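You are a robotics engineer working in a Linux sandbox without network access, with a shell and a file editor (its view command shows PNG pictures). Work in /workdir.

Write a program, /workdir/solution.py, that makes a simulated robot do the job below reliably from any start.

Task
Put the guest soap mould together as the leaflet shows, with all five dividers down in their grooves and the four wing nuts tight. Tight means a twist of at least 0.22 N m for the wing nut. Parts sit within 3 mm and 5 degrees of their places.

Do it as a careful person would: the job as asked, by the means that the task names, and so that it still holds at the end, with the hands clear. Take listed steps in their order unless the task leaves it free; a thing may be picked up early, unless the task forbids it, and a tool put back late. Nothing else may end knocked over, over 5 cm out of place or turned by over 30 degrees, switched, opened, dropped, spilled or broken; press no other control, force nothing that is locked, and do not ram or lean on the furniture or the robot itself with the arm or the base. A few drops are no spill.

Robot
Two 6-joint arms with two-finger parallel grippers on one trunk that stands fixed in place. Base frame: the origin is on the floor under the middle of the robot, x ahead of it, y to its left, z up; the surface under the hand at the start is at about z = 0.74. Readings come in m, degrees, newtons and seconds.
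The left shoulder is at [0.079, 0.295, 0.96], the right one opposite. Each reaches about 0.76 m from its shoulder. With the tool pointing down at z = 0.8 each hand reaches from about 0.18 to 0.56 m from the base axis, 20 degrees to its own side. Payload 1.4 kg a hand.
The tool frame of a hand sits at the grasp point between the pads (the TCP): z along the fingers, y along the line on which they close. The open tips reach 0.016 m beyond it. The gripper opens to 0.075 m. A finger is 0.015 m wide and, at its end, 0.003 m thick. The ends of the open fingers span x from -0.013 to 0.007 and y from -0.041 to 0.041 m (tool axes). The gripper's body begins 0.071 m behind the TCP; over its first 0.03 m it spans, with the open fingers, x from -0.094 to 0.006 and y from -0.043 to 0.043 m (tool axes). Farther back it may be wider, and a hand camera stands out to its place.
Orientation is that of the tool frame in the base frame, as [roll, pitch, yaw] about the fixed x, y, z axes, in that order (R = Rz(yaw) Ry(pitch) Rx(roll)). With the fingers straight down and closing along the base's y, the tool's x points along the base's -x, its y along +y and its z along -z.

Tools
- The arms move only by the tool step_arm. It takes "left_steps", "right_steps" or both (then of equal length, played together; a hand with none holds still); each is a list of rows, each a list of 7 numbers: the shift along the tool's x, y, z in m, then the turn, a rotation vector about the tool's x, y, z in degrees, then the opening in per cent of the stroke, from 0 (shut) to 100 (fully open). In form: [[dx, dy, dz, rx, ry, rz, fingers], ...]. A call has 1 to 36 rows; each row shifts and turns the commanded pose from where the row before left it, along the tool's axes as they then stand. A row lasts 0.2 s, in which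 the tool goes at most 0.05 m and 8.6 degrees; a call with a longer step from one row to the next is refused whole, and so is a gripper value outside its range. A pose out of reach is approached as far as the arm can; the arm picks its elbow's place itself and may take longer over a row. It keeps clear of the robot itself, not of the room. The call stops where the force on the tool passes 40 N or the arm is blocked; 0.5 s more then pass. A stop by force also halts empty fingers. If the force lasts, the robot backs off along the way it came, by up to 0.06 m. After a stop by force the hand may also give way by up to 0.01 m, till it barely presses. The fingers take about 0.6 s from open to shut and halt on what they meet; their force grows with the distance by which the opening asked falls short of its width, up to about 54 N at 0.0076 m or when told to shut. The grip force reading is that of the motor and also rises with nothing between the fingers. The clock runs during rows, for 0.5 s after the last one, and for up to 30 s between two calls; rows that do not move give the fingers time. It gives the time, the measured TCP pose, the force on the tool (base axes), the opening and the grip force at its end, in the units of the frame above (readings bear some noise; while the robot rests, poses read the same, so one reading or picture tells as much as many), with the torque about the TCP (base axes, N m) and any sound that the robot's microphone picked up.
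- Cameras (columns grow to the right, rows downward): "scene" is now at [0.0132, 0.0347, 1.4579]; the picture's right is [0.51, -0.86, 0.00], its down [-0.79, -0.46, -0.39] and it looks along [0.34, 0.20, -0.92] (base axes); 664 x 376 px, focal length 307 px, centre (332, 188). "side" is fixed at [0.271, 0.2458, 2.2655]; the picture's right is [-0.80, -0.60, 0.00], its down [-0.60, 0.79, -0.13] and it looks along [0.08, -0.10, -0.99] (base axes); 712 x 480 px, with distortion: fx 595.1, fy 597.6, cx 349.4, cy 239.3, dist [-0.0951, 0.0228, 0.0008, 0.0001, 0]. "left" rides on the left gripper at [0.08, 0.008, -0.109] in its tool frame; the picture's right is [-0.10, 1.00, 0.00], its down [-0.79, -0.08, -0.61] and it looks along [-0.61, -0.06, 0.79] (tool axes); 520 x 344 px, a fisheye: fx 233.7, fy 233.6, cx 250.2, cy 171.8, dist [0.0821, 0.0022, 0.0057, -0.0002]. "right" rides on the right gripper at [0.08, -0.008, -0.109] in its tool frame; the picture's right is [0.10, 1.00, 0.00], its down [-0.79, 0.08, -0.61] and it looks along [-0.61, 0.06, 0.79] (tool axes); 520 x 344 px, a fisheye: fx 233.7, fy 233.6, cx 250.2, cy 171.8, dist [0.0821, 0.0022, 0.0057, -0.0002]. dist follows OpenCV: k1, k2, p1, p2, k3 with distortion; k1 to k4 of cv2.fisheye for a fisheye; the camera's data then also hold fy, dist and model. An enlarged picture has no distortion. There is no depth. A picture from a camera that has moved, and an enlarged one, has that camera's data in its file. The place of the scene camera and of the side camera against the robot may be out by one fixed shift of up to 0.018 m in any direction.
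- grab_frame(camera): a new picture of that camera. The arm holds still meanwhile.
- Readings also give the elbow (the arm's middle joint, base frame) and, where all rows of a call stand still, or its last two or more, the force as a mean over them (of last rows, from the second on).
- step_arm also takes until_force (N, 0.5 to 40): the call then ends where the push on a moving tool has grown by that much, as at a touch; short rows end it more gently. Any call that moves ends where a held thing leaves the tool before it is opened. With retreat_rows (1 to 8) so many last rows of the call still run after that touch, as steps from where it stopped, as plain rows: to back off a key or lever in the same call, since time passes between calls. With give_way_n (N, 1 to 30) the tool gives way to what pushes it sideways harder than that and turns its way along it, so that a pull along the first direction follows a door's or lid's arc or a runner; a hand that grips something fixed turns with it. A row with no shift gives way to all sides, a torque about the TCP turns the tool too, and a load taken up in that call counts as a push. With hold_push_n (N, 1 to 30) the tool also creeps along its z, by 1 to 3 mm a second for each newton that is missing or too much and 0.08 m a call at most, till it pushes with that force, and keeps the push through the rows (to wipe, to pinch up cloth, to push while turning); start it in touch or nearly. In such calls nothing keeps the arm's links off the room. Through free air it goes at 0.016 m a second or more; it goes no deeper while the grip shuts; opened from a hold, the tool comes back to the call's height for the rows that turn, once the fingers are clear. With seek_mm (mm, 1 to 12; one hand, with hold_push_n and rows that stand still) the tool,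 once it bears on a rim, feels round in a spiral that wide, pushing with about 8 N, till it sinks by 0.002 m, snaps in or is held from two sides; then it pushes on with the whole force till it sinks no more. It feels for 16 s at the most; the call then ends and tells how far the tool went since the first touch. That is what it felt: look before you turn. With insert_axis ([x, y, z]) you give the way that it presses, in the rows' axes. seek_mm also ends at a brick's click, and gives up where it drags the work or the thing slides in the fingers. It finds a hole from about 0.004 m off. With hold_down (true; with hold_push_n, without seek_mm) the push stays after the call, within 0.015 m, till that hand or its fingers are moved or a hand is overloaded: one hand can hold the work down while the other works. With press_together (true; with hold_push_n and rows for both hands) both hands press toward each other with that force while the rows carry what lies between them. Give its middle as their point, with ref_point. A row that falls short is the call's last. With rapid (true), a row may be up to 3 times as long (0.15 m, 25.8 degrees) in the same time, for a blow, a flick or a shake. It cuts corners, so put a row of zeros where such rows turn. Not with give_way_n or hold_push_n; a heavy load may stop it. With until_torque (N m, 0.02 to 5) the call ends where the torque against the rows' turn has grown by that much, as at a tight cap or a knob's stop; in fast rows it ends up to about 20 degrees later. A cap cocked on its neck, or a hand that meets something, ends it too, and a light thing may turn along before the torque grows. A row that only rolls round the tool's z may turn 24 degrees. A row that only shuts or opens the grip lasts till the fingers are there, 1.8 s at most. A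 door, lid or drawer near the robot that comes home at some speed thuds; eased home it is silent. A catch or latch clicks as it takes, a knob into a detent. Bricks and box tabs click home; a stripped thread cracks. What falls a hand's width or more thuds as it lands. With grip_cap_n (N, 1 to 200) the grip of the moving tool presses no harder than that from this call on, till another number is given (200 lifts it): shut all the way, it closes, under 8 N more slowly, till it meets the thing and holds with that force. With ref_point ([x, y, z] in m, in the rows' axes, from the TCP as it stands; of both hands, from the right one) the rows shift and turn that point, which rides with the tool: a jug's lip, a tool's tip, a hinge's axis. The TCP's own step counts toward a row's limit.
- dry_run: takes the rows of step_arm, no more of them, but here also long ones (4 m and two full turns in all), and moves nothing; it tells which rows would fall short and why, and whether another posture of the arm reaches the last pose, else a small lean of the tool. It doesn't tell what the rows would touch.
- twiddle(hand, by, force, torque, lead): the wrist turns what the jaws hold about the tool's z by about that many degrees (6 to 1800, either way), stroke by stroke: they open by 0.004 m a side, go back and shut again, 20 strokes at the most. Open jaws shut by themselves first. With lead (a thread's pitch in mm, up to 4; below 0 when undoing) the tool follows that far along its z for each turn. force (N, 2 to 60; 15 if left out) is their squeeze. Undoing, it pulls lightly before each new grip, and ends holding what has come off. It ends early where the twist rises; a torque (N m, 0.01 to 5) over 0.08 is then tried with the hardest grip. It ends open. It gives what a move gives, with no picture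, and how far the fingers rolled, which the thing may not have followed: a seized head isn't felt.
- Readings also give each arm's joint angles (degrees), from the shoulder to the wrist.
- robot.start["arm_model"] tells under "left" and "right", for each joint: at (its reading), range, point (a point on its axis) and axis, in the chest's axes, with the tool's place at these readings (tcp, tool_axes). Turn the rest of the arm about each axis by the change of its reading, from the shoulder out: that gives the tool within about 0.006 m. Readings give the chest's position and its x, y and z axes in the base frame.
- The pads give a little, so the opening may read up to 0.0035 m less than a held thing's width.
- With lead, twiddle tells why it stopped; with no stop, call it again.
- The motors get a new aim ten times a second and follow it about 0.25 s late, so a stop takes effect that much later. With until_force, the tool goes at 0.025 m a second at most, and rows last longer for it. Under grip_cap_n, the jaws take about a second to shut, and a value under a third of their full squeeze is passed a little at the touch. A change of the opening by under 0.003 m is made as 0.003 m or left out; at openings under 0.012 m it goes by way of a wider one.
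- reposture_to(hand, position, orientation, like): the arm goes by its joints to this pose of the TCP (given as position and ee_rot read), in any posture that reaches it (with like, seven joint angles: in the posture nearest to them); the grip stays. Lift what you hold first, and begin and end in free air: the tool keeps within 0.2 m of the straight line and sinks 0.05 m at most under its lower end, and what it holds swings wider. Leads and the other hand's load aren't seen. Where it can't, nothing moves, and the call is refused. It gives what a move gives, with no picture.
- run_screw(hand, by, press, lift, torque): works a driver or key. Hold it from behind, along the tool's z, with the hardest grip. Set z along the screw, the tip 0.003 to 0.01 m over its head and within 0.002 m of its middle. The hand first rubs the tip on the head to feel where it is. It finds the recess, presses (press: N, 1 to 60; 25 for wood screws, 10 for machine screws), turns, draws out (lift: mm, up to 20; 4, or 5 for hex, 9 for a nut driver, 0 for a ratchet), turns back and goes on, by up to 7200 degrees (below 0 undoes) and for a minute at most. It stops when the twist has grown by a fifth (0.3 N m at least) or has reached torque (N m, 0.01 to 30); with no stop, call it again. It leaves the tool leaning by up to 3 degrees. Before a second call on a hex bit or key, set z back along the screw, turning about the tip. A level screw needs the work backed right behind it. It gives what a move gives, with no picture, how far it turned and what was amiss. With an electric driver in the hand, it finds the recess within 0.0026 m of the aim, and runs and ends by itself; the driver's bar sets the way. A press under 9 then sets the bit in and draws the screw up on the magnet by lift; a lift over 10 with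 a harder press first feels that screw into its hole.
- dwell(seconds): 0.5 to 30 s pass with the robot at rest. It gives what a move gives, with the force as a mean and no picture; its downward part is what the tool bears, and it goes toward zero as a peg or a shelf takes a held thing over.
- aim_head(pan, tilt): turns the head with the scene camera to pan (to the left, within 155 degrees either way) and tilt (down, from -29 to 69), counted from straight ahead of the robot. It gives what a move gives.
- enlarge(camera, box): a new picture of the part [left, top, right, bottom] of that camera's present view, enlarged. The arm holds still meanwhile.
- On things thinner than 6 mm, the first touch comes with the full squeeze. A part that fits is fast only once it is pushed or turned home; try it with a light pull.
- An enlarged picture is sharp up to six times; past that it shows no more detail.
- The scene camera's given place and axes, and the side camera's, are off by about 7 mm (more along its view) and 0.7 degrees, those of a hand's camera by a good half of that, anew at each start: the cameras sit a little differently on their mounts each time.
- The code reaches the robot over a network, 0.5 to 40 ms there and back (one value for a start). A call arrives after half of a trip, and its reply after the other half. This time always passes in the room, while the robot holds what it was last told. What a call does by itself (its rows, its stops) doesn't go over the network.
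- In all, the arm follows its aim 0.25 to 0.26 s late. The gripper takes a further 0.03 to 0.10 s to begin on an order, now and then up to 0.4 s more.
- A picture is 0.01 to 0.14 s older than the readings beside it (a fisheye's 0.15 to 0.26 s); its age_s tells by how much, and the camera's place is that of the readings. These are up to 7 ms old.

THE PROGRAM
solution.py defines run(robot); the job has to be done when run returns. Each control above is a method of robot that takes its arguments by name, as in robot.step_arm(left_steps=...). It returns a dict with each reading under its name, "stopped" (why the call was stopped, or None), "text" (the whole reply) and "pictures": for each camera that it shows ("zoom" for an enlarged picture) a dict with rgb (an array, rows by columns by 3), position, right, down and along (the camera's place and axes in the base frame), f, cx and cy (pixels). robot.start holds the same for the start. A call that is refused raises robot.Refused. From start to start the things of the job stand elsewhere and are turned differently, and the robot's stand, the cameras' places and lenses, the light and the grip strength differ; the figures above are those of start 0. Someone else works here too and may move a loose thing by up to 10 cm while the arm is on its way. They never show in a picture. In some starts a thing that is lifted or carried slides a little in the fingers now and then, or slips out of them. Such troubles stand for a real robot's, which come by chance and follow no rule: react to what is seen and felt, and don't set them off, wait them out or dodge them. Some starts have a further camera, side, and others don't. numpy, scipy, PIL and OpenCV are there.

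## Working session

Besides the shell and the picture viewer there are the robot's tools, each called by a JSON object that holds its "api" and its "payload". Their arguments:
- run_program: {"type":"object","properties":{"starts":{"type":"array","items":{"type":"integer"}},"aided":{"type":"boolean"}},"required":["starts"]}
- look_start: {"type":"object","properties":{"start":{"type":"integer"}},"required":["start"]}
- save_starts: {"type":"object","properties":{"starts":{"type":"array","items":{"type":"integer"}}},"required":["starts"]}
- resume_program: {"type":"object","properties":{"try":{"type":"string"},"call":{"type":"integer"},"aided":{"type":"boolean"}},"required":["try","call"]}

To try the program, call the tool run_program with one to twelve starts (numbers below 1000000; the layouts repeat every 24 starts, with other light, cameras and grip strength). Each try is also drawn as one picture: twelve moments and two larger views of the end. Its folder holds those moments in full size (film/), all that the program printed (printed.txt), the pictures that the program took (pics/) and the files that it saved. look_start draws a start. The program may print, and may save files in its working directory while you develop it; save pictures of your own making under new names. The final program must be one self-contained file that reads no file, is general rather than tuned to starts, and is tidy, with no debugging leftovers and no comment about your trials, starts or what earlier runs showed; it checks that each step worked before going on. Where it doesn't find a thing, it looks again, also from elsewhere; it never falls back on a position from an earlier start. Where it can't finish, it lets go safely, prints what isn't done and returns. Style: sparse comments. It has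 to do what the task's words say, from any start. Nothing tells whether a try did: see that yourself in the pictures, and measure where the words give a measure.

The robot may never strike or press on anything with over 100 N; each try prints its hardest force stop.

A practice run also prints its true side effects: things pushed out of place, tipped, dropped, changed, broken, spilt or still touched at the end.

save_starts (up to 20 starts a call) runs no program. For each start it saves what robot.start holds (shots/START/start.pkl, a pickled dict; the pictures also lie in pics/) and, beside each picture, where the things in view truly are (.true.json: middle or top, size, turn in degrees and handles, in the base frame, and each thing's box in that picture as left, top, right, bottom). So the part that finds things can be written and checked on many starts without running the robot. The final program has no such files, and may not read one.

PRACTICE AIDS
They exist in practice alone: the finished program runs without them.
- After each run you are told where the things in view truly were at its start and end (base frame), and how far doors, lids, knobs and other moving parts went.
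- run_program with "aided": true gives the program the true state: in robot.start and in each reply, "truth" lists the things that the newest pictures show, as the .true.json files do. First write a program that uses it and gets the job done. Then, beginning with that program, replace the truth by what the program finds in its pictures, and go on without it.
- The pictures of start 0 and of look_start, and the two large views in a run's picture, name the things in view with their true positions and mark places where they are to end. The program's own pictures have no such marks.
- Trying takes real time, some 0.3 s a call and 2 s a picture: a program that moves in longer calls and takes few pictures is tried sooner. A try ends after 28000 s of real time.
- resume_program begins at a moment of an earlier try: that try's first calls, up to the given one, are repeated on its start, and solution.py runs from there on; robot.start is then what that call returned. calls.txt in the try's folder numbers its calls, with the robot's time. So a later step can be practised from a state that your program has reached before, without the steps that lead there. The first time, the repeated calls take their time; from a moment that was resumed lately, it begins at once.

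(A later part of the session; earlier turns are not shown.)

{"api": "run_program", "payload": {"starts": [96,104,106,107], "aided": true}}

```text
start 96: the program ran to its end; ended at 470 s after 213 calls; force stops 0; side effects: gm side0 is still touched; picture: runs/043_start96/film.png
truly, at the start (base frame, m): mould base middle [0.442, 0.121, 0.783], turned -95.0 degrees; long mould wall middle [0.577, 0.408, 0.761], turned 26.0 degrees; short mould wall middle [0.306, 0.439, 0.761], turned -172.0 degrees; clamp bar middle [0.252, 0.156, 0.747], turned -87.0 degrees; long mould wall middle [0.32, 0.311, 0.761], turned 173.0 degrees; short mould wall middle [0.288, 0.5, 0.761], turned 3.0 degrees; clamp bar middle [0.307, 0.13, 0.747], turned -89.0 degrees; long divider middle [0.501, -0.039, 0.771], turned -1.0 degrees; long divider middle [0.5, -0.074, 0.771], turned -1.0 degrees; short divider middle [0.5, -0.109, 0.771], turned -1.0 degrees; short divider middle [0.499, -0.144, 0.771], turned -1.0 degrees; short divider middle [0.499, -0.179, 0.771], turned -1.0 degrees; wing nut middle [0.361, -0.067, 0.749], turned 155.0 degrees; wing nut middle [0.355, -0.139, 0.749], turned -99.0 degrees; wing nut middle [0.581, 0.019, 0.749], turned -132.0 degrees; wing nut middle [0.294, -0.086, 0.749], turned -4.0 degrees
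truly, at the end (base frame, m): mould base middle [0.442, 0.121, 0.783], turned -95.0 degrees; long mould wall middle [0.283, -0.093, 0.775], turned -76.0 degrees; short mould wall middle [0.306, 0.439, 0.761], turned -172.0 degrees; clamp bar middle [0.252, 0.156, 0.747], turned -87.0 degrees; long mould wall middle [0.32, 0.311, 0.761], turned 173.0 degrees; short mould wall middle [0.288, 0.5, 0.761], turned 3.0 degrees; clamp bar middle [0.307, 0.13, 0.747], turned -89.0 degrees; long divider middle [0.501, -0.039, 0.771], turned -1.0 degrees; long divider middle [0.5, -0.074, 0.771], turned -1.0 degrees; short divider middle [0.5, -0.109, 0.771], turned -1.0 degrees; short divider middle [0.499, -0.144, 0.771], turned -1.0 degrees; short divider middle [0.499, -0.179, 0.771], turned -1.0 degrees; wing nut middle [0.361, -0.067, 0.749], turned 155.0 degrees; wing nut middle [0.355, -0.139, 0.749], turned -99.0 degrees; wing nut middle [0.581, 0.019, 0.749], turned -132.0 degrees; wing nut middle [0.356, -0.088, 0.749], turned 8.0 degrees

start 104: the program ran to its end; ended at 507 s after 213 calls; force stops 0; side effects: gm end0 is still touched; picture: runs/043_start104/film.png
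truly, at the start (base frame, m): mould base middle [0.576, 0.012, 0.783], turned -88.0 degrees; long mould wall middle [0.554, 0.212, 0.761], turned -179.0 degrees; short mould wall middle [0.342, 0.342, 0.761], turned -81.0 degrees; clamp bar middle [0.348, 0.036, 0.747], turned -88.0 degrees; long mould wall middle [0.538, 0.265, 0.761], turned 180.0 degrees; short mould wall middle [0.52, 0.366, 0.761], turned -117.0 degrees; clamp bar middle [0.428, 0.02, 0.747], turned -88.0 degrees; long divider middle [0.578, -0.149, 0.771], turned 2.0 degrees; long divider middle [0.579, -0.184, 0.771], turned 2.0 degrees; short divider middle [0.581, -0.219, 0.771], turned 2.0 degrees; short divider middle [0.582, -0.254, 0.771], turned 2.0 degrees; short divider middle [0.584, -0.289, 0.771], turned 2.0 degrees; wing nut middle [0.354, -0.263, 0.749], turned -68.0 degrees; wing nut middle [0.427, -0.261, 0.749], turned 31.0 degrees; wing nut middle [0.459, -0.158, 0.749], turned -93.0 degrees; wing nut middle [0.351, -0.15, 0.749], turned -91.0 degrees
truly, at the end (base frame, m): mould base middle [0.576, 0.012, 0.783], turned -88.0 degrees; long mould wall middle [0.554, 0.212, 0.761], turned -179.0 degrees; short mould wall middle [0.405, -0.311, 0.781], turned -165.0 degrees; clamp bar middle [0.348, 0.036, 0.747], turned -88.0 degrees; long mould wall middle [0.538, 0.265, 0.761], turned 180.0 degrees; short mould wall middle [0.391, -0.164, 0.761], turned 75.0 degrees; clamp bar middle [0.428, 0.02, 0.747], turned -88.0 degrees; long divider middle [0.578, -0.149, 0.771], turned 2.0 degrees; long divider middle [0.579, -0.184, 0.771], turned 2.0 degrees; short divider middle [0.581, -0.219, 0.771], turned 2.0 degrees; short divider middle [0.582, -0.254, 0.771],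 turned 2.0 degrees; short divider middle [0.584, -0.289, 0.771], turned 2.0 degrees; wing nut middle [0.354, -0.263, 0.749], turned -68.0 degrees; wing nut middle [0.427, -0.261, 0.749], turned 31.0 degrees; wing nut middle [0.459, -0.158, 0.749], turned -93.0 degrees; wing nut middle [0.351, -0.15, 0.749], turned -91.0 degrees

start 106: the program ran to its end; ended at 394 s after 164 calls; force stops 0; side effects: gm long0 is still touched; picture: runs/043_start106/film.png
truly, at the start (base frame, m): mould base middle [0.499, 0.115, 0.783], turned -88.0 degrees; long mould wall middle [0.479, 0.307, 0.761], turned 177.0 degrees; short mould wall middle [0.339, 0.491, 0.761], turned -152.0 degrees; clamp bar middle [0.302, 0.162, 0.747], turned -93.0 degrees; long mould wall middle [0.499, 0.355, 0.761], turned 178.0 degrees; short mould wall middle [0.499, 0.444, 0.761], turned -172.0 degrees; clamp bar middle [0.361, 0.103, 0.747], turned -93.0 degrees; long divider middle [0.54, -0.066, 0.771], turned 3.0 degrees; long divider middle [0.542, -0.101, 0.771], turned 3.0 degrees; short divider middle [0.543, -0.136, 0.771], turned 3.0 degrees; short divider middle [0.545, -0.171, 0.771], turned 3.0 degrees; short divider middle [0.547, -0.206, 0.771], turned 3.0 degrees; wing nut middle [0.249, 0.142, 0.749], turned 110.0 degrees; wing nut middle [0.377, -0.107, 0.749], turned -135.0 degrees; wing nut middle [0.636, 0.063, 0.749], turned -97.0 degrees; wing nut middle [0.379, -0.044, 0.749], turned 168.0 degrees
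truly, at the end (base frame, m): mould base middle [0.499, 0.115, 0.783], turned -88.0 degrees; long mould wall middle [0.479, 0.307, 0.761], turned 177.0 degrees; short mould wall middle [0.339, 0.491, 0.761], turned -152.0 degrees; clamp bar middle [0.302, 0.162, 0.747], turned -93.0 degrees; long mould wall middle [0.499, 0.355, 0.761], turned 178.0 degrees; short mould wall middle [0.499, 0.444, 0.761], turned -172.0 degrees; clamp bar middle [0.361, 0.103, 0.747], turned -93.0 degrees; long divider middle [0.346, -0.006, 0.889], turned 150.0 degrees; long divider middle [0.542, -0.101, 0.771], turned 3.0 degrees; short divider middle [0.543, -0.136, 0.771], turned 3.0 degrees; short divider middle [0.545, -0.171, 0.771], turned 3.0 degrees; short divider middle [0.547, -0.206, 0.771], turned 3.0 degrees; wing nut middle [0.249, 0.142, 0.749], turned 110.0 degrees; wing nut middle [0.393, -0.175, 0.749], turned -149.0 degrees; wing nut middle [0.636, 0.063, 0.749], turned -97.0 degrees; wing nut middle [0.379, -0.044, 0.749], turned 168.0 degrees

start 107: the program ran to its end; ended at 397 s after 167 calls; force stops 0; side effects: gm cross2 is still touched; picture: runs/043_start107/film.png
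truly, at the start (base frame, m): mould base middle [0.515, 0.081, 0.783], turned -86.0 degrees; long mould wall middle [0.42, 0.254, 0.761], turned 7.0 degrees; short mould wall middle [0.369, 0.366, 0.761], turned 123.0 degrees; clamp bar middle [0.264, 0.07, 0.747], turned -90.0 degrees; long mould wall middle [0.621, 0.32, 0.761], turned -179.0 degrees; short mould wall middle [0.547, 0.36, 0.761], turned -174.0 degrees; clamp bar middle [0.37, -0.005, 0.747], turned -103.0 degrees; long divider middle [0.528, -0.104, 0.771], turned 5.0 degrees; long divider middle [0.531, -0.138, 0.771], turned 5.0 degrees; short divider middle [0.534, -0.173, 0.771], turned 5.0 degrees; short divider middle [0.537, -0.208, 0.771], turned 5.0 degrees; short divider middle [0.54, -0.243, 0.771], turned 5.0 degrees; wing nut middle [0.311, -0.245, 0.749], turned 24.0 degrees; wing nut middle [0.307, -0.094, 0.749], turned -111.0 degrees; wing nut middle [0.319, -0.181, 0.749], turned 55.0 degrees; wing nut middle [0.366, -0.265, 0.749], turned -172.0 degrees
truly, at the end (base frame, m): mould base middle [0.515, 0.081, 0.783], turned -86.0 degrees; long mould wall middle [0.42, 0.254, 0.761], turned 7.0 degrees; short mould wall middle [0.369, 0.366, 0.761], turned 123.0 degrees; clamp bar middle [0.264, 0.07, 0.747], turned -90.0 degrees; long mould wall middle [0.621, 0.32, 0.761], turned -179.0 degrees; short mould wall middle [0.547, 0.36, 0.761], turned -174.0 degrees; clamp bar middle [0.37, -0.005, 0.747], turned -103.0 degrees; long divider middle [0.528, -0.104, 0.771], turned 5.0 degrees; long divider middle [0.531, -0.139, 0.771], turned 5.0 degrees; short divider middle [0.534, -0.173, 0.771], turned 5.0 degrees; short divider middle [0.539, -0.208, 0.771], turned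 4.0 degrees; short divider middle [0.355, 0.003, 0.888], turned -150.0 degrees; wing nut middle [0.311, -0.245, 0.749], turned 24.0 degrees; wing nut middle [0.307, -0.094, 0.749], turned -111.0 degrees; wing nut middle [0.319, -0.181, 0.749], turned 55.0 degrees; wing nut middle [0.366, -0.265, 0.749], turned -172.0 degrees
```

```bash
cd /workdir && for s in 96 104 106 107; do echo == $s; grep -v -E " \. |checkpoint|   try|review|   find|reach" runs/043_start$s/log.txt | cut -c1-170 | tail -n +2 | head -60; done
```

```text
== 96
  62   12   truth [([0.577, 0.408, 0.761], 26.0, 0, [0.74, 0.782]), ([0.32, 0.311, 0.761], 173.0, 0, [0.74, 0.782])]
 127   37 MOVE long>1 l c0.2 dx0 l-18
 140   41   confirm long 0.92/193 across 0.85/100
 142   44   confirm long 0.92/196 across 0.86/101
 145   46 took long [-0.98  0.   -0.79 -0.    0.09 -0.  ] width 0.0175 54.1
 151   48 DROP at [497.8  391.7  842.45]
 152   49 TROUBLE dropped on purpose
 177   62 STOCK ['long'] [('long', [0.307, 0.32]), ('short', [0.274, 0.51]), ('short', [0.292, 0.448]), ('bar', [0.24, 0.165]), ('bar', [0.296, 0.139]), ('nut', [0.284, -
 227   71    carved 4971
 247   71 HUNTED long_flat [480.73 345.73 749.  ] [0. 0. 1.] [-2.25  0.17 -0.31  0.02  0.02 90.    0.  ]
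 264   72   truth [([0.493, 0.335, 0.749], -20.0, 90, [0.74, 0.758]), ([0.32, 0.311, 0.761], 173.0, 0, [0.74, 0.782])]
 280   72 MOVE long_flat HAND l c1.6 dx-20 l0
 294   75   confirm long_flat 0.99/132 across 1.00/15
 297   78   confirm long_flat 1.00/137 across 1.00/15
 300   80 took long_flat [ 0.02 -0.   -0.25  0.   -0.   -0.  ] width 0.0413 54.1
 314   85   study [0. 0. 0.] across 0.00/0
 314   85   TRUE-model long_flat before [  0.8  -1.1  -2.5  -4.2  -1.5 136.   46. ] after [  0.7  -1.   -2.9  -4.5  -1.8 136.   46. ]
 325   89   confirm long 0.79/113 across 0.82/53
 325   89   offered [-0.93 -1.16 -1.33 -0.1  -0.77 -0.24] [  0.33  -1.05   1.1   -0.91  -0.89 136.    43.9 ]
 330   92   confirm long 0.76/113 across 0.63/43
 330   92   offered [-0.92 -1.09 -1.72  0.05 -0.8  -0.1 ] [  1.33  -1.44   2.    -0.42  -0.83 136.    44.04]
 333   94 took long [ 1.27 -0.    0.26  0.    0.01  0.  ] width 0.0175 54.1
 361  103   study [0. 0. 0.] across 0.71/55
 361  103   TRUE-model long before [  3.2   2.3  -0.5  -1.9  -1.  180.    0.3] after [  3.4   2.1  -1.   -2.3  -1.5 180.    0.3]
 366  106 set down [-1.19 -0.47  1.42 -0.2   0.32  0.03]
 369  108 MOVE long>0 r c0.6 dx0 l-18
 374  111   confirm long 0.77/138 across 0.66/46
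 378  114   confirm long 0.79/144 across 0.70/50
 381  116 took long [-0.62  0.    0.68  0.    0.26  0.  ] width 0.0175 53.9
 390  118 DROP at [215.06 -88.56 850.39]
 392  119   ! sound ['heard: thud']
 392  119 TROUBLE dropped on purpose
 413  132 STOCK ['long', 'nut'] [('long', [0.307, 0.32]), ('short', [0.273, 0.509]), ('short', [0.292, 0.448]), ('bar', [0.24, 0.164]), ('bar', [0.296, 0.139]), ('nut', [
 456  142    carved 5834
 469  142 HUNTED long_flat [279.22 -92.45 749.  ] [0. 0. 1.] [-0.94 -1.44  0.62  0.05  0.05 90.    0.  ]
 497  154 STOCK ['nut'] [('long', [0.307, 0.32]), ('short', [0.273, 0.509]), ('short', [0.292, 0.448]), ('bar', [0.24, 0.165]), ('bar', [0.296, 0.139]), ('nut', [0.345, -
 514  165 STOCK [] [('long', [0.307, 0.32]), ('short', [0.274, 0.509]), ('short', [0.292, 0.448]), ('bar', [0.24, 0.164]), ('bar', [0.296, 0.139]), ('nut', [0.345, -0.129
 514  165   truth [([0.289, -0.101, 0.749], -90.0, 90, [0.74, 0.758]), ([0.32, 0.311, 0.761], 173.0, 0, [0.74, 0.782])]
 515  165 MOVE long_flat HAND r c1.6 dx-20 l0
 527  168   confirm long_flat 0.89/123 across 0.67/10
 531  171   confirm long_flat 0.90/123 across 0.60/9
 534  173 took long_flat [ 1.73 -0.    0.43  0.    0.18 -0.  ] width 0.0417 54.2
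 545  178   study [0. 0. 0.] across 0.00/0
 545  178   TRUE-model long_flat before [ 1.4 -1.3 -0.4 -2.1  0.1 52.  37.3] after [ 1.2 -1.4 -1.  -1.8 -1.4 52.  37.3]
 563  183   confirm long 0.88/133 across 0.84/74
 563  183   offered [-0.96  0.18 -0.31  1.24 -0.37 -0.55] [ 0.19 -1.09 -0.64 -2.06 -0.28 52.   53.93]
 566  186   confirm long 0.88/134 across 0.88/79
 566  186   offered [-1.06  0.34 -0.17  2.   -0.37 -0.49] [ 0.48 -1.03 -0.69 -2.11 -0.19 52.   54.69]
 570  188 took long [-0.72  0.   -0.35  0.   -0.21 -0.  ] width 0.0179 54.6
 598  196   study [ 0. -1.  0.] across 0.68/49
 598  196   TRUE-model long before [ 0.4  1.7 -1.2 -3.1 -1.1  1.   0.4] after [ 1.1  1.6 -1.6 -3.8 -1.1  1.   0.2]
 603  199 set down [ 0.58 -0.78  2.33 -0.12  0.06 -0.06]
 606  201 MOVE long>1 l c0.0 dx0 l-10
 610  204   confirm long 0.82/150 across 0.62/48
 613  207   confirm long 0.85/161 across 0.65/60
 616  209 took long [-0.53 -0.   -2.01  0.   -0.06  0.  ] width 0.0175 53.7
 621  213   SLID [-4.  0.  3.  0.  0.  0.]
 622  213   study [-4.  3.  0.] across 0.66/33
 622  213   TRUE-model long before [-1.2  2.3  0.1  0.2  0.3  1.   0.7] after [ 2.6  2.2 -2.4 -3.1 -1.5  1.   0.3]
 622  213 END
== 104
  63   12   truth [([0.342, 0.342, 0.761], -81.0, 0, [0.74, 0.782]), ([0.52, 0.366, 0.761], -117.0, 0, [0.74, 0.782])]
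 126   37 MOVE short>1 l c0.0 dx12 l-10
 138   41   confirm short 0.86/131 across 0.85/56
 141   44   confirm short 0.86/130 across 0.80/53
 143   46 took short [-1.53 -0.   -0.4  -0.   -0.21 -0.  ] width 0.0112 50.5
 148   48 DROP at [471.7  363.58 850.26]
 149   49 TROUBLE dropped on purpose
 171   62 STOCK ['short'] [('long', [0.526, 0.254]), ('long', [0.542, 0.201]), ('short', [0.33, 0.332]), ('bar', [0.335, 0.025]), ('bar', [0.416, 0.009]), ('nut', [0.415,
 214   71    carved 120
 250   80    carved 118
 282   90    carved 2506
 292   90 HUNTED short_flat [458.52 383.34 746.  ] [-0.  0.  1.] [ 0.68  1.17 -0.26  0.09  0.09 90.    0.  ]
 303   91   truth [([0.342, 0.342, 0.761], -81.0, 0, [0.74, 0.782]), ([0.47, 0.394, 0.746], -130.0, 90, [0.74, 0.752])]
 314   91 MOVE short_flat HAND l c1.4 dx-15 l0
 323   94   confirm short_flat 1.00/120 across 1.00/30
 326   97   confirm short_flat 0.99/119 across 1.00/30
 328   99 took short_flat [ 0.01  0.    0.09  0.   -0.19  0.  ] width 0.0413 49.9
 340  104   study [0. 0. 0.] across 0.62/28
 340  104   TRUE-model short_flat before [  1.3  -1.5   0.2  -0.2  -1.2 137.   47.7] after [  1.3  -1.4  -0.6  -0.8  -1.5 137.   47.7]
 357  109   confirm short 0.75/71 across 0.75/21
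 357  109   offered [-0.82  0.79 -0.63  0.01 -0.04  0.64] [ -0.52  -0.69  -0.02  -0.86  -0.58 137.    42.28]
 360  112   confirm short 0.78/72 across 0.71/20
 360  112   offered [-0.54  0.71 -0.95  0.02  0.1   0.56] [ -0.85  -0.6    0.3   -0.75  -0.1  137.    42.29]
 364  114 took short [ 0.81  0.    0.47 -0.   -0.04  0.  ] width 0.0112 49.6
 387  122   study [-1. -2.  0.] across 0.57/24
 387  122   TRUE-model short before [  0.3  -0.1   1.1   0.9   0.2 180.    0.3] after [  0.3  -0.5   0.8   0.3   0.2 180.    0.3]
 392  125 set down [ 0.1  -0.26 -0.26  0.18  0.07  0.04]
 396  127 MOVE short>1 l c0.0 dx12 l-10
 407  131   confirm short 0.78/119 across 0.82/54
 411  134   confirm short 0.83/126 across 0.86/56
 417  138 took short [ 0.72  0.    0.39 -0.    0.02  0.  ] width 0.0112 49.6
 424  140 DROP at [545.85 319.02 852.92]
 425  141   ! sound ['heard: thud']
 425  141 TROUBLE dropped on purpose
 444  154 STOCK ['short'] [('long', [0.526, 0.254]), ('long', [0.543, 0.201]), ('bar', [0.336, 0.025]), ('bar', [0.417, 0.009]), ('short', [0.38, -0.176]), ('nut', [0.415
 456  154    carved 0
 461  154    carved 0
 494  163    carved 2586
 503  163 HUNTED short_flat [538.87 348.64 746.  ] [0. 0. 1.] [ 0.44 -0.83 -0.45  0.09  0.09 90.    0.  ]
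 516  164   truth [([0.55, 0.359, 0.746], -167.0, 90, [0.74, 0.752]), ([0.391, -0.164, 0.761], 75.0, 180, [0.74, 0.782])]
 517  164 MOVE short_flat HAND l c1.6 dx30 l-18
 525  167   confirm short_flat 0.99/129 across 0.96/53
 528  170   confirm short_flat 1.00/130 across 0.93/51
 530  172 took short_flat [ 1.36  0.   -0.02 -0.    0.05 -0.  ] width 0.041 49.7
 542  177   study [0. 0. 0.] across 0.85/81
 542  177   TRUE-model short_flat before [ -1.9  -0.2  -0.3  -0.2  -1.4 127.   37.4] after [ -1.2   0.1  -0.5  -1.   -1.4 127.   37.2]
 553  181   confirm short 0.93/101 across 0.78/29
 553  181   offered [-0.35  0.24 -0.46  0.63 -0.15 -0.43] [ -1.04  -0.55   0.49  -0.54  -1.26 127.    53.4 ]
 557  184   confirm short 0.84/79 across 0.67/14
 557  184   offered [ 0.04  0.15 -0.51  0.7  -0.21 -0.41] [ -2.25   0.37  -0.43  -0.5   -1.05 127.    53.46]
 563  187 took short [-0.24  0.   -0.42 -0.   -0.15 -0.  ] width 0.0112 50.2
 585  195   SLID [ 3.71  0.   -3.11  0.   -2.    0.  ]
 586  195   study [ 3.71 -3.11 -2.  ] across 0.71/24
 586  195   TRUE-model short before [  1.2   0.5  -0.2  -0.9  -1.1 179.    0.5] after [  0.1   0.8  -0.1  -1.1  -0.7 179.    0.4]
 591  198 set down [-1.04  0.6   0.94 -0.09 -0.43  0.19]
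 594  200 MOVE short>0 r c0.0 dx12 l-10
 598  203   confirm short 0.88/126 across 0.84/48
 601  206   confirm short 0.89/135 across 0.86/57
 605  209 took short [-0.26  0.    0.19 -0.   -0.    0.  ] width 0.0112 49.8
 610  213   study [ 0. -1.  0.] across 0.89/62
== 106
  61   12   truth [([0.54, -0.066, 0.771], 3.0, 0, [0.746, 0.796]), ([0.542, -0.101, 0.771], 3.0, 0, [0.746, 0.796])]
 122   37 MOVE yellow>0 r c0.2 dx14 l-18
 127   40   confirm yellow 0.66/105 across 0.62/58
 131   43   confirm yellow 0.82/112 across 0.62/45
 134   45 took yellow [ 1.72 -0.    0.91  0.    0.32 -0.  ] width 0.0021 60.4
 136   47   reference [ 0.08  0.08 -0.03  0.1  -0.58  0.26]
 145   49 DROP at [ 285.81 -116.42  855.05]
 146   50   ! sound ['heard: thud']
 146   50 TROUBLE dropped on purpose
 168   63 STOCK ['yellow'] [('long', [0.494, 0.359]), ('long', [0.474, 0.311]), ('short', [0.495, 0.448]), ('short', [0.335, 0.496]), ('bar', [0.295, 0.167]), ('bar', [0.
 214   73    carved 1477
 251   73 HUNTED yellow_flat [ 308.95 -111.13  742.71] [-0.    0.09  1.  ] [ 1.2   0.09 -1.85  1.3  -3.57 90.    5.06]
 269   74   truth [([0.317, -0.116, 0.741], -80.0, 90, [0.74, 0.743]), ([0.542, -0.101, 0.771], 3.0, 0, [0.746, 0.796])]
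 278   74 MOVE yellow_flat HAND r c1.6 dx-28 l0
 289   77   confirm yellow_flat 0.94/142 across 0.77/62
 294   80   confirm yellow_flat 0.99/150 across 0.84/70
 297   83 took yellow_flat [ 0.07  0.    1.5  -0.    0.01  0.  ] width 0.0487 59.6
 309   88   study [0. 0. 0.] across 0.75/82
 309   88   TRUE-model yellow_flat before [ 0.8  0.2  2.6  0.6  2.  32.  57.5] after [ 0.7  0.5  2.7  0.5  1.7 32.  57.5]
 319   92   confirm yellow 0.82/136 across 0.64/51
 319   92   offered [ 0.69  5.36  0.27  4.38  0.89 -0.25] [-1.18 -1.72  0.02 -1.12 -0.68 32.   36.85]
 322   95   confirm yellow 0.86/145 across 0.65/53
 322   95   offered [ 0.77  7.17  0.38  7.17  0.99 -0.31] [-0.93 -3.09  0.95 -1.95 -0.46 32.   39.64]
 325   97 took yellow [-0.05  0.   -0.28  0.   -0.06 -0.  ] width 0.0027 60.2
 328   99   reference [1.16 0.01 0.04 0.03 1.88 0.17]
 347  105 DROP at [292.88 -69.92 855.9 ]
 348  106 TROUBLE dropped on purpose
 366  119 STOCK ['yellow'] [('long', [0.495, 0.359]), ('long', [0.474, 0.311]), ('short', [0.495, 0.447]), ('short', [0.335, 0.496]), ('bar', [0.296, 0.167]), ('bar', [0.
 398  129    carved 1735
 421  129 HUNTED yellow_flat [274.66 -69.75 742.37] [ 0.   -0.07  1.  ] [-0.49 -0.74 -1.42  1.57 -3.13 90.    4.22]
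 437  130   truth [([0.281, -0.075, 0.741], -66.0, 90, [0.74, 0.743]), ([0.542, -0.101, 0.771], 3.0, 0, [0.746, 0.796])]
 438  130 MOVE yellow_flat HAND r c1.6 dx-28 l0
 448  133   confirm yellow_flat 0.99/142 across 0.85/61
 453  136   confirm yellow_flat 0.99/150 across 0.83/69
 456  139 took yellow_flat [ 0.06 -0.    1.19  0.    0.05 -0.  ] width 0.0487 60.3
 477  145   study [0. 0. 0.] across 0.67/72
 477  145   TRUE-model yellow_flat before [ 3.2 -1.  -1.6 -0.7 -0.4 52.  37.7] after [ 2.8 -0.9 -1.5 -0.7 -0.4 52.  37.8]
 489  149   confirm yellow 0.86/124 across 0.75/58
 489  149   offered [ 0.1  -0.42 -0.47  0.87 -0.75 -0.26] [ 1.59  0.17  0.37  0.04  0.76 52.   53.07]
 494  152   confirm yellow 0.90/146 across 0.79/65
 494  152   offered [-0.3   1.13 -0.42  3.02 -1.11 -0.19] [ 2.15 -0.39  0.38 -0.79  0.61 52.   55.22]
 497  154 took yellow [-0.3  -0.   -0.29 -0.   -0.08  0.  ] width 0.0022 59.9
 499  156   reference [ 0.72 -0.19  0.03 -0.85  0.27  0.11]
 520  164   SLID [-1.95 -0.   -7.07 -0.   -2.    0.  ]
 521  164   study [-1.95 -7.07 -2.  ] across 0.53/50
 521  164   TRUE-model yellow before [-0.3  0.3  1.5  0.5  1.7 54.  53.8] after [-1.   0.5  1.8  0.9  1.9 54.  54.5]
 521  164 END
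== 107
  59   12   truth [([0.534, -0.173, 0.771], 5.0, 0, [0.746, 0.796]), ([0.537, -0.208, 0.771], 5.0, 0, [0.746, 0.796]), ([0.54, -0.243, 0.771], 5.0, 0, [0.746, 0.796])]
 120   37 MOVE blue>1 r c0.0 dx7 l-10
 126   40   confirm blue 1.00/108 across 1.00/41
 130   43   confirm blue 0.79/95 across 0.78/42
 133   45 took blue [ 0.67 -0.    0.67  0.    0.19 -0.  ] width 0.0022 60.2
 135   47   reference [ 0.19  0.18  0.   -0.13 -0.08  0.19]
 143   49 DROP at [ 391.54 -222.47  854.24]
 144   50 TROUBLE dropped on purpose
 163   63 STOCK ['blue'] [('long', [0.607, 0.316]), ('long', [0.406, 0.252]), ('short', [0.534, 0.357]), ('short', [0.357, 0.364]), ('bar', [0.249, 0.071]), ('bar', [0.35
 196   72    carved 2789
 235   72 HUNTED blue_flat [ 415.55 -207.8   741.6 ] [0. 0. 1.] [ 0.26 -0.46 -0.22  0.04 -0.16 90.    0.  ]
 254   73   truth [([0.534, -0.173, 0.771], 5.0, 0, [0.746, 0.796]), ([0.539, -0.208, 0.771], 4.0, 0, [0.746, 0.796]), ([0.434, -0.206, 0.741], -66.0, 90, [0.74, 0.743])]
 261   73 MOVE blue_flat HAND r c3.1 dx-52 l0
 271   76   confirm blue_flat 0.96/108 across 0.88/50
 275   79   confirm blue_flat 0.98/109 across 0.91/52
 280   83 took blue_flat [ 0.04 -0.    0.69  0.   -0.02 -0.  ] width 0.0486 60.0
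 296   88   study [ 1. -1.  0.] across 0.76/64
 296   88   TRUE-model blue_flat before [ 1.8  1.5 -0.1 -2.2 -1.1 52.  37.8] after [ 0.9  1.2  0.  -2.1 -0.6 52.  37.7]
 315   93   confirm blue 0.87/91 across 0.70/21
 315   93   offered [-0.82  0.06 -1.15  0.2   0.38 -0.6 ] [ 1.57  0.05 -0.06 -0.65 -0.67 52.   52.46]
 318   96   confirm blue 0.90/94 across 0.87/26
 318   96   offered [-0.23 -0.17 -1.35 -0.45  0.31 -0.45] [ 0.62  0.26 -0.22 -0.55 -0.61 52.   51.81]
 323   99 took blue [ 0.8   0.    0.27 -0.    0.21  0.  ] width 0.0022 60.2
 325  101   reference [-2.77 -0.04  0.01  0.08  1.31  0.03]
 342  106 DROP at [264.65 394.26 856.28]
 343  107 TROUBLE dropped on purpose
 359  120 STOCK ['blue'] [('long', [0.607, 0.316]), ('long', [0.406, 0.252]), ('short', [0.534, 0.357]), ('short', [0.356, 0.365]), ('bar', [0.249, 0.07]), ('bar', [0.354
 390  130    carved 3157
 410  130 HUNTED blue_flat [246.   383.04 741.6 ] [-0.  0.  1.] [-1.95  2.31 -0.93  0.05 -0.15 90.    0.  ]
 423  131   truth [([0.534, -0.173, 0.771], 5.0, 0, [0.746, 0.796]), ([0.539, -0.208, 0.771], 4.0, 0, [0.746, 0.796]), ([0.259, 0.383, 0.741], 82.0, 90, [0.74, 0.743])]
 424  131 MOVE blue_flat HAND l c2.0 dx-7 l0
 430  134   confirm blue_flat 0.85/137 across 0.79/68
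 433  137   confirm blue_flat 0.89/142 across 0.86/73
 436  140 took blue_flat [ 0.57  0.    1.65 -0.    0.24  0.  ] width 0.0486 59.8
 456  146   study [ 0. -2.  0.] across 0.74/76
 456  146   TRUE-model blue_flat before [-0.1  0.1  0.1 -0.3 -0.  52.  37.5] after [-0.5  0.1  0.5  0.   0.3 52.  37.5]
 472  151   confirm blue 0.77/78 across 0.79/31
 472  151   offered [-0.36  1.4  -0.62 -0.37  0.1  -0.25] [ 0.3  -0.72  0.06 -0.39 -0.96 52.   52.08]
 479  155   confirm blue 0.73/66 across 0.77/23
 479  155   offered [-0.26  1.39 -0.53 -0.41  0.06 -0.29] [ 0.09 -0.77 -0.05 -0.42 -1.03 52.   52.04]
 483  157 took blue [-0.59  0.    2.64 -0.    0.17 -0.  ] width 0.0022 59.6
 485  159   reference [ 1.71  0.05  0.01 -0.05 -0.38 -0.2 ]
 506  167   SLID [ 1.13  0.   -3.46 -0.   -2.   -0.  ]
 506  167   study [ 1.13 -3.46 -2.  ] across 0.65/28
 506  167   TRUE-model blue before [-1.4 -0.7  0.5 -0.3 -0.4 52.  52.3] after [-4.8 -0.5  0.3 -0.1 -0.5 52.  52.4]
 506  167 END
```

View /workdir/runs/043_start106/film.png

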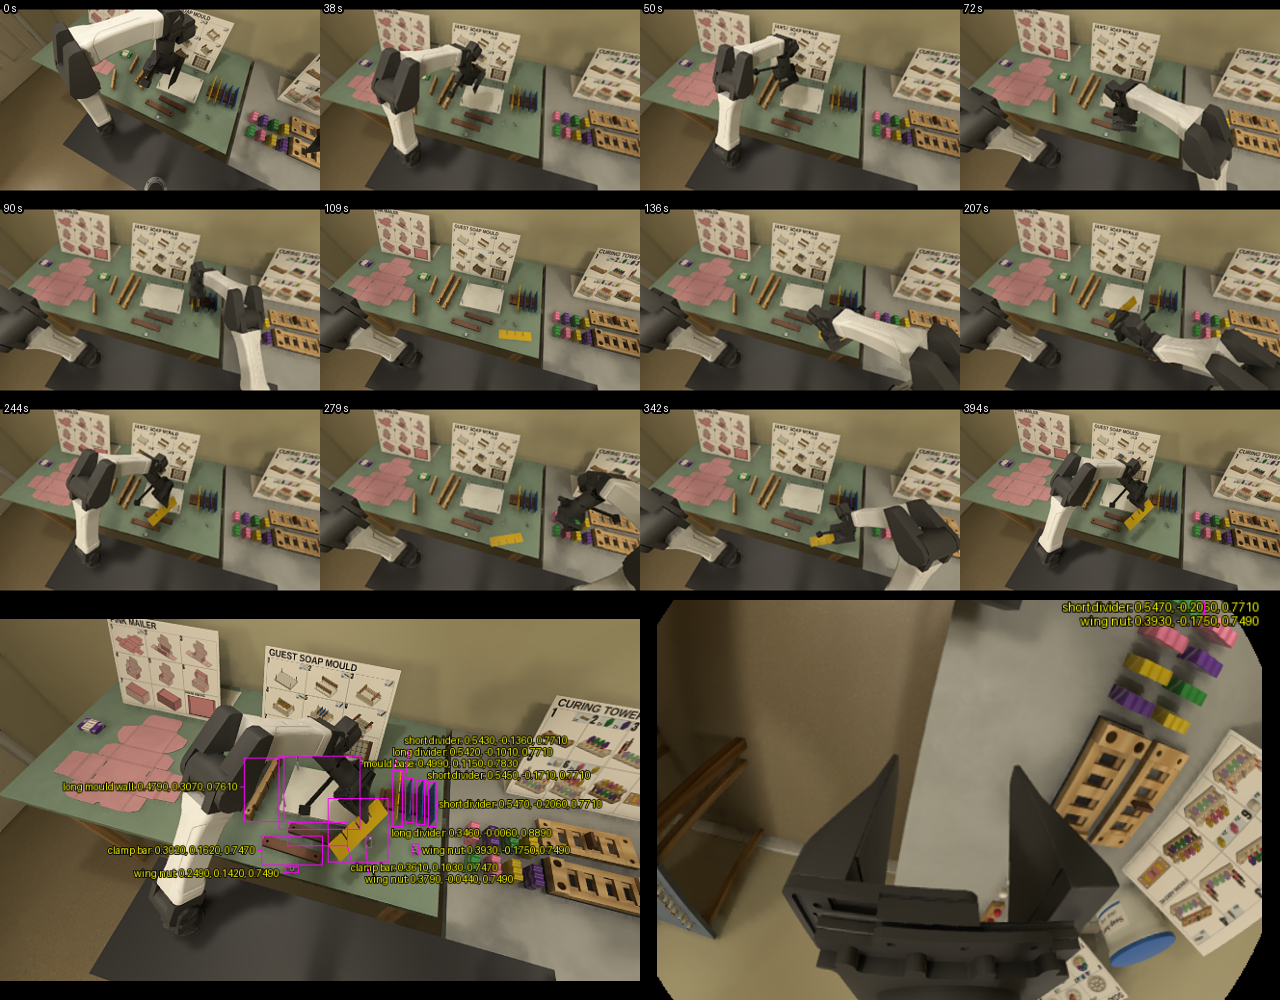

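```bash
cd /workdir && grep -E "fit[0-9]+ |MOVE|study|set down" runs/043_start96/log.txt | cut -c1-90 | sed -n 7,45p; grep -E "fit[0-9]+ |MOVE|study|set down" runs/043_start104/log.txt | cut -c1-90 | tail -14; ls runs/043_start96/pics | grep -v json | tr '\n' ' '
```

```text
 127   37 MOVE long>1 l c0.2 dx0 l-18
 140   41   . fit7 l [-1.2 -0.7 -0.7  0.3 -0.1 -0.1] lo:0.92/193
 142   44   . fit8 l [-0.1 -0.1 -0.6  0.1  0.1 -0.1] lo:0.92/196
 192   65   . fit9 l [-0.7  0.5 -2.   0.   0.   0. ] ba:0.82/226 lo:0.95/161 ba:0.98/145 b
 197   68   . fit10 l [ 0.3  0.2 -0.  -0.3  0.1  0. ] ba:0.75/88 lo:0.56/58 sh:0.98/148 sh
 202   71   . fit11 l [ 0.2  0.4 -0.4 -0.6 -0.1 -0.1] ba:0.90/243 lo:0.60/137 sh:0.86/78 s
 280   72 MOVE long_flat HAND l c1.6 dx-20 l0
 294   75   . fit12 l [ 0.2 -0.6 -1.1 -0.   0.1 -0. ] ba:0.97/195 lo:0.93/52 lo:0.99/132
 297   78   . fit13 l [ 0.1 -0.2 -0.  -0.   0.  -0. ] ba:0.92/165 lo:0.97/57 lo:1.00/137
 314   85   . fit14 l [ 0.3 -0.4  0.1  0.1 -0.   0.1] ba:1.00/30 ye:0.84/26 lo:0.90/107
 314   85   study [0. 0. 0.] across 0.00/0
 325   89   . fit15 r [ 0.2  0.7 -1.1  0.1 -0.3 -0.3] ba:0.89/200 ra:0.89/68 ye:0.46/38 ye
 330   92   . fit16 r [ 0.2 -0.4 -0.3  0.1 -0.2 -0. ] ba:0.88/173 ra:0.93/71 ye:0.52/35 ye
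 361  103   . fit17 r [-0.1 -1.1 -0.7 -0.1 -0.1  0. ] ba:0.99/67 ra:0.82/23 ye:0.68/99 ye:
 361  103   study [0. 0. 0.] across 0.71/55
 366  106 set down [-1.19 -0.47  1.42 -0.2   0.32  0.03]
 369  108 MOVE long>0 r c0.6 dx0 l-18
 374  111   . fit18 r [-1.  -0.3  1.  -0.2  0.1  0.1] ba:0.90/165 ra:0.75/24 ye:0.67/106 y
 378  114   . fit19 r [-0.2  0.2  0.3 -0.   0.  -0.1] ba:0.97/123 ra:0.85/23 ye:0.72/111 y
 431  136   . fit20 r [-0.2 -0.4  0.8  0.4  0.   0. ] ba:0.96/155 ba:1.00/143 ba:0.97/144 
 435  139   . fit21 r [-0.2 -0.6 -0.8  0.2  0.4 -0.2] ba:0.89/168 ye:0.75/64 ye:0.98/46 bl
 440  142   . fit22 r [ 0.8  0.5  0.2 -0.   0.2  0. ] ye:0.98/40 ye:0.65/11 bl:0.72/54 bl:
 515  165 MOVE long_flat HAND r c1.6 dx-20 l0
 527  168   . fit23 r [ 0.9  0.8  1.5 -0.1  0.1  0.1] ba:0.80/69 ba:0.94/33 ba:0.82/42 ra:
 531  171   . fit24 r [ 0.3 -0.2  0.1  0.  -0.   0. ] ba:0.85/75 ba:0.92/22 ra:0.94/16 ye:
 545  178   . fit25 r [-0.7  0.6  0.2 -0.  -0.1  0. ] ba:0.97/60 ba:0.95/101 ra:0.95/76 ye
 545  178   study [0. 0. 0.] across 0.00/0
 563  183   . fit26 l [-0.2  0.2  0.1 -0.1 -0.   0. ] ba:1.00/16 lo:0.88/133
 566  186   . fit27 l [ 0.1 -0.2  0.2  0.  -0.   0. ] lo:0.88/134
 598  196   . fit28 l [ 0.8 -1.2 -0.2 -0.3  0.1  0.2] ra:0.77/27 ye:1.00/25 ye:0.84/61 bl:
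 598  196   study [ 0. -1.  0.] across 0.68/49
 603  199 set down [ 0.58 -0.78  2.33 -0.12  0.06 -0.06]
 606  201 MOVE long>1 l c0.0 dx0 l-10
 610  204   . fit29 l [ 0.1 -0.5  1.4 -0.2  0.3  0.2] ba:1.00/41 ra:0.76/50 ye:0.89/95 ye:
 613  207   . fit30 l [-0.1 -0.  -0.4 -0.2 -0.2  0.1] ba:1.00/24 ra:0.65/33 ye:0.87/68 ye:
 622  213   . fit31 l [ 1.  -0.2  0.4  0.1  0.1 -0. ] ba:1.00/23 ra:0.78/29 ye:0.95/53 ye:
 622  213   study [-4.  3.  0.] across 0.66/33
 525  167   . fit29 l [-0.1 -0.2  0.   0.1 -0.3 -0.1] ba:0.95/84 lo:0.82/128 lo:0.78/141 s
 528  170   . fit30 l [ 0.  -0.4 -0.3  0.  -0.1  0. ] ba:0.96/71 lo:1.00/69 lo:0.82/92 sh:
 542  177   . fit31 l [ 0.6  1.4  0.4 -0.1  0.1 -0. ] ba:0.90/252 ba:1.00/110 ba:1.00/148 
 542  177   study [0. 0. 0.] across 0.85/81
 553  181   . fit32 r [-1.  -0.1 -0.4 -0.3 -0.2 -0. ] ba:0.82/203 ba:1.00/72 ba:1.00/129 y
 557  184   . fit33 r [ 0.2  0.  -0.2 -0.1  0.   0. ] ba:0.88/204 ba:1.00/73 ba:1.00/128 y
 586  195   . fit34 r [-0.3  0.6 -0.4 -0.2 -0.2  0.2] ba:0.96/261 ba:1.00/33 ba:0.98/123 y
 586  195   study [ 3.71 -3.11 -2.  ] across 0.71/24
 591  198 set down [-1.04  0.6   0.94 -0.09 -0.43  0.19]
 594  200 MOVE short>0 r c0.0 dx12 l-10
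 598  203   . fit35 r [ 0.6  0.2  0.1 -0.2  0.   0.1] ba:0.91/241 ba:0.99/133 ra:0.54/22 b
 601  206   . fit36 r [-0.1 -0.5  0.  -0.1 -0.1  0.2] ba:0.92/167 ba:1.00/114 ba:0.88/121 
 610  213   . fit37 r [ 0.3  1.2 -0.3 -0.1  0.  -0.2] ba:0.94/167 ba:1.00/96 ba:0.83/113 y
 610  213   study [ 0. -1.  0.] across 0.89/62
000_left.png 000_right.png 000_scene.png 000_side.png 003_scene.png 004_zoom.png 005_zoom.png 006_zoom.png 007_zoom.png 008_zoom.png 009_zoom.png 010_zoom.png 011_zoom.png 012_zoom.png 016_left.png 017_zoom.png 018_zoom.png 019_left.png 023_left.png 027_left.png 033_right.png 034_zoom.png 035_zoom.png 036_right.png 040_right.png 044_right.png 050_left.png 053_left.png 065_scene.png 066_zoom.png 067_zoom.png 068_zoom.png 069_zoom.png 070_zoom.png 071_zoom.png 072_zoom.png 073_zoom.png 074_zoom.png 078_left.png 081_left.png 085_left.png 091_left.png 094_left.png 101_left.png 102_zoom.png 107_right.png 110_right.png 122_right.png 123_zoom.png 131_right.png 135_right.png 145_scene.png 146_zoom.png 147_zoom.png 148_zoom.png 149_zoom.png 150_zoom.png 151_zoom.png 152_zoom.png 153_zoom.png 154_zoom.png 159_right.png 162_right.png 165_right.png 169_scene.png 170_zoom.png 171_zoom.png 172_zoom.png 173_zoom.png 174_zoom.png 175_zoom.png 176_zoom.png 177_zoom.png 178_zoom.png 180_scene.png 181_zoom.png 182_zoom.png 183_zoom.png 184_zoom.png 185_zoom.png 186_zoom.png 187_zoom.png 188_zoom.png 189_zoom.png 192_right.png 196_right.png 202_right.png 203_zoom.png 209_left.png 212_left.png 222_left.png 223_zoom.png 231_left.png 235_left.png 240_left.png 241_zoom.png 
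```

```bash
cd /workdir && python3 - <<'E'
import cv2, numpy as np
d='runs/043_start96/pics/'
names=['053_left','135_right','235_left','123_zoom','223_zoom','091_left','192_right','101_left','110_right']
ims=[]
for n in names:
    im=cv2.imread(d+n+'.png')
    if n in ('053_left','135_right','235_left'): im=im[:230,100:448]
    im=cv2.resize(im,(620,410),interpolation=cv2.INTER_CUBIC); im=np.clip(255*(im/255.)**0.7,0,255).astype(np.uint8); cv2.putText(im,n,(5,20),0,0.7,(0,255,255),2); ims.append(im)
cv2.imwrite('pics/m.jpg',np.vstack([np.hstack(ims[i:i+3]) for i in range(0,len(ims),3)]))
E
```

```text
(no output)
```

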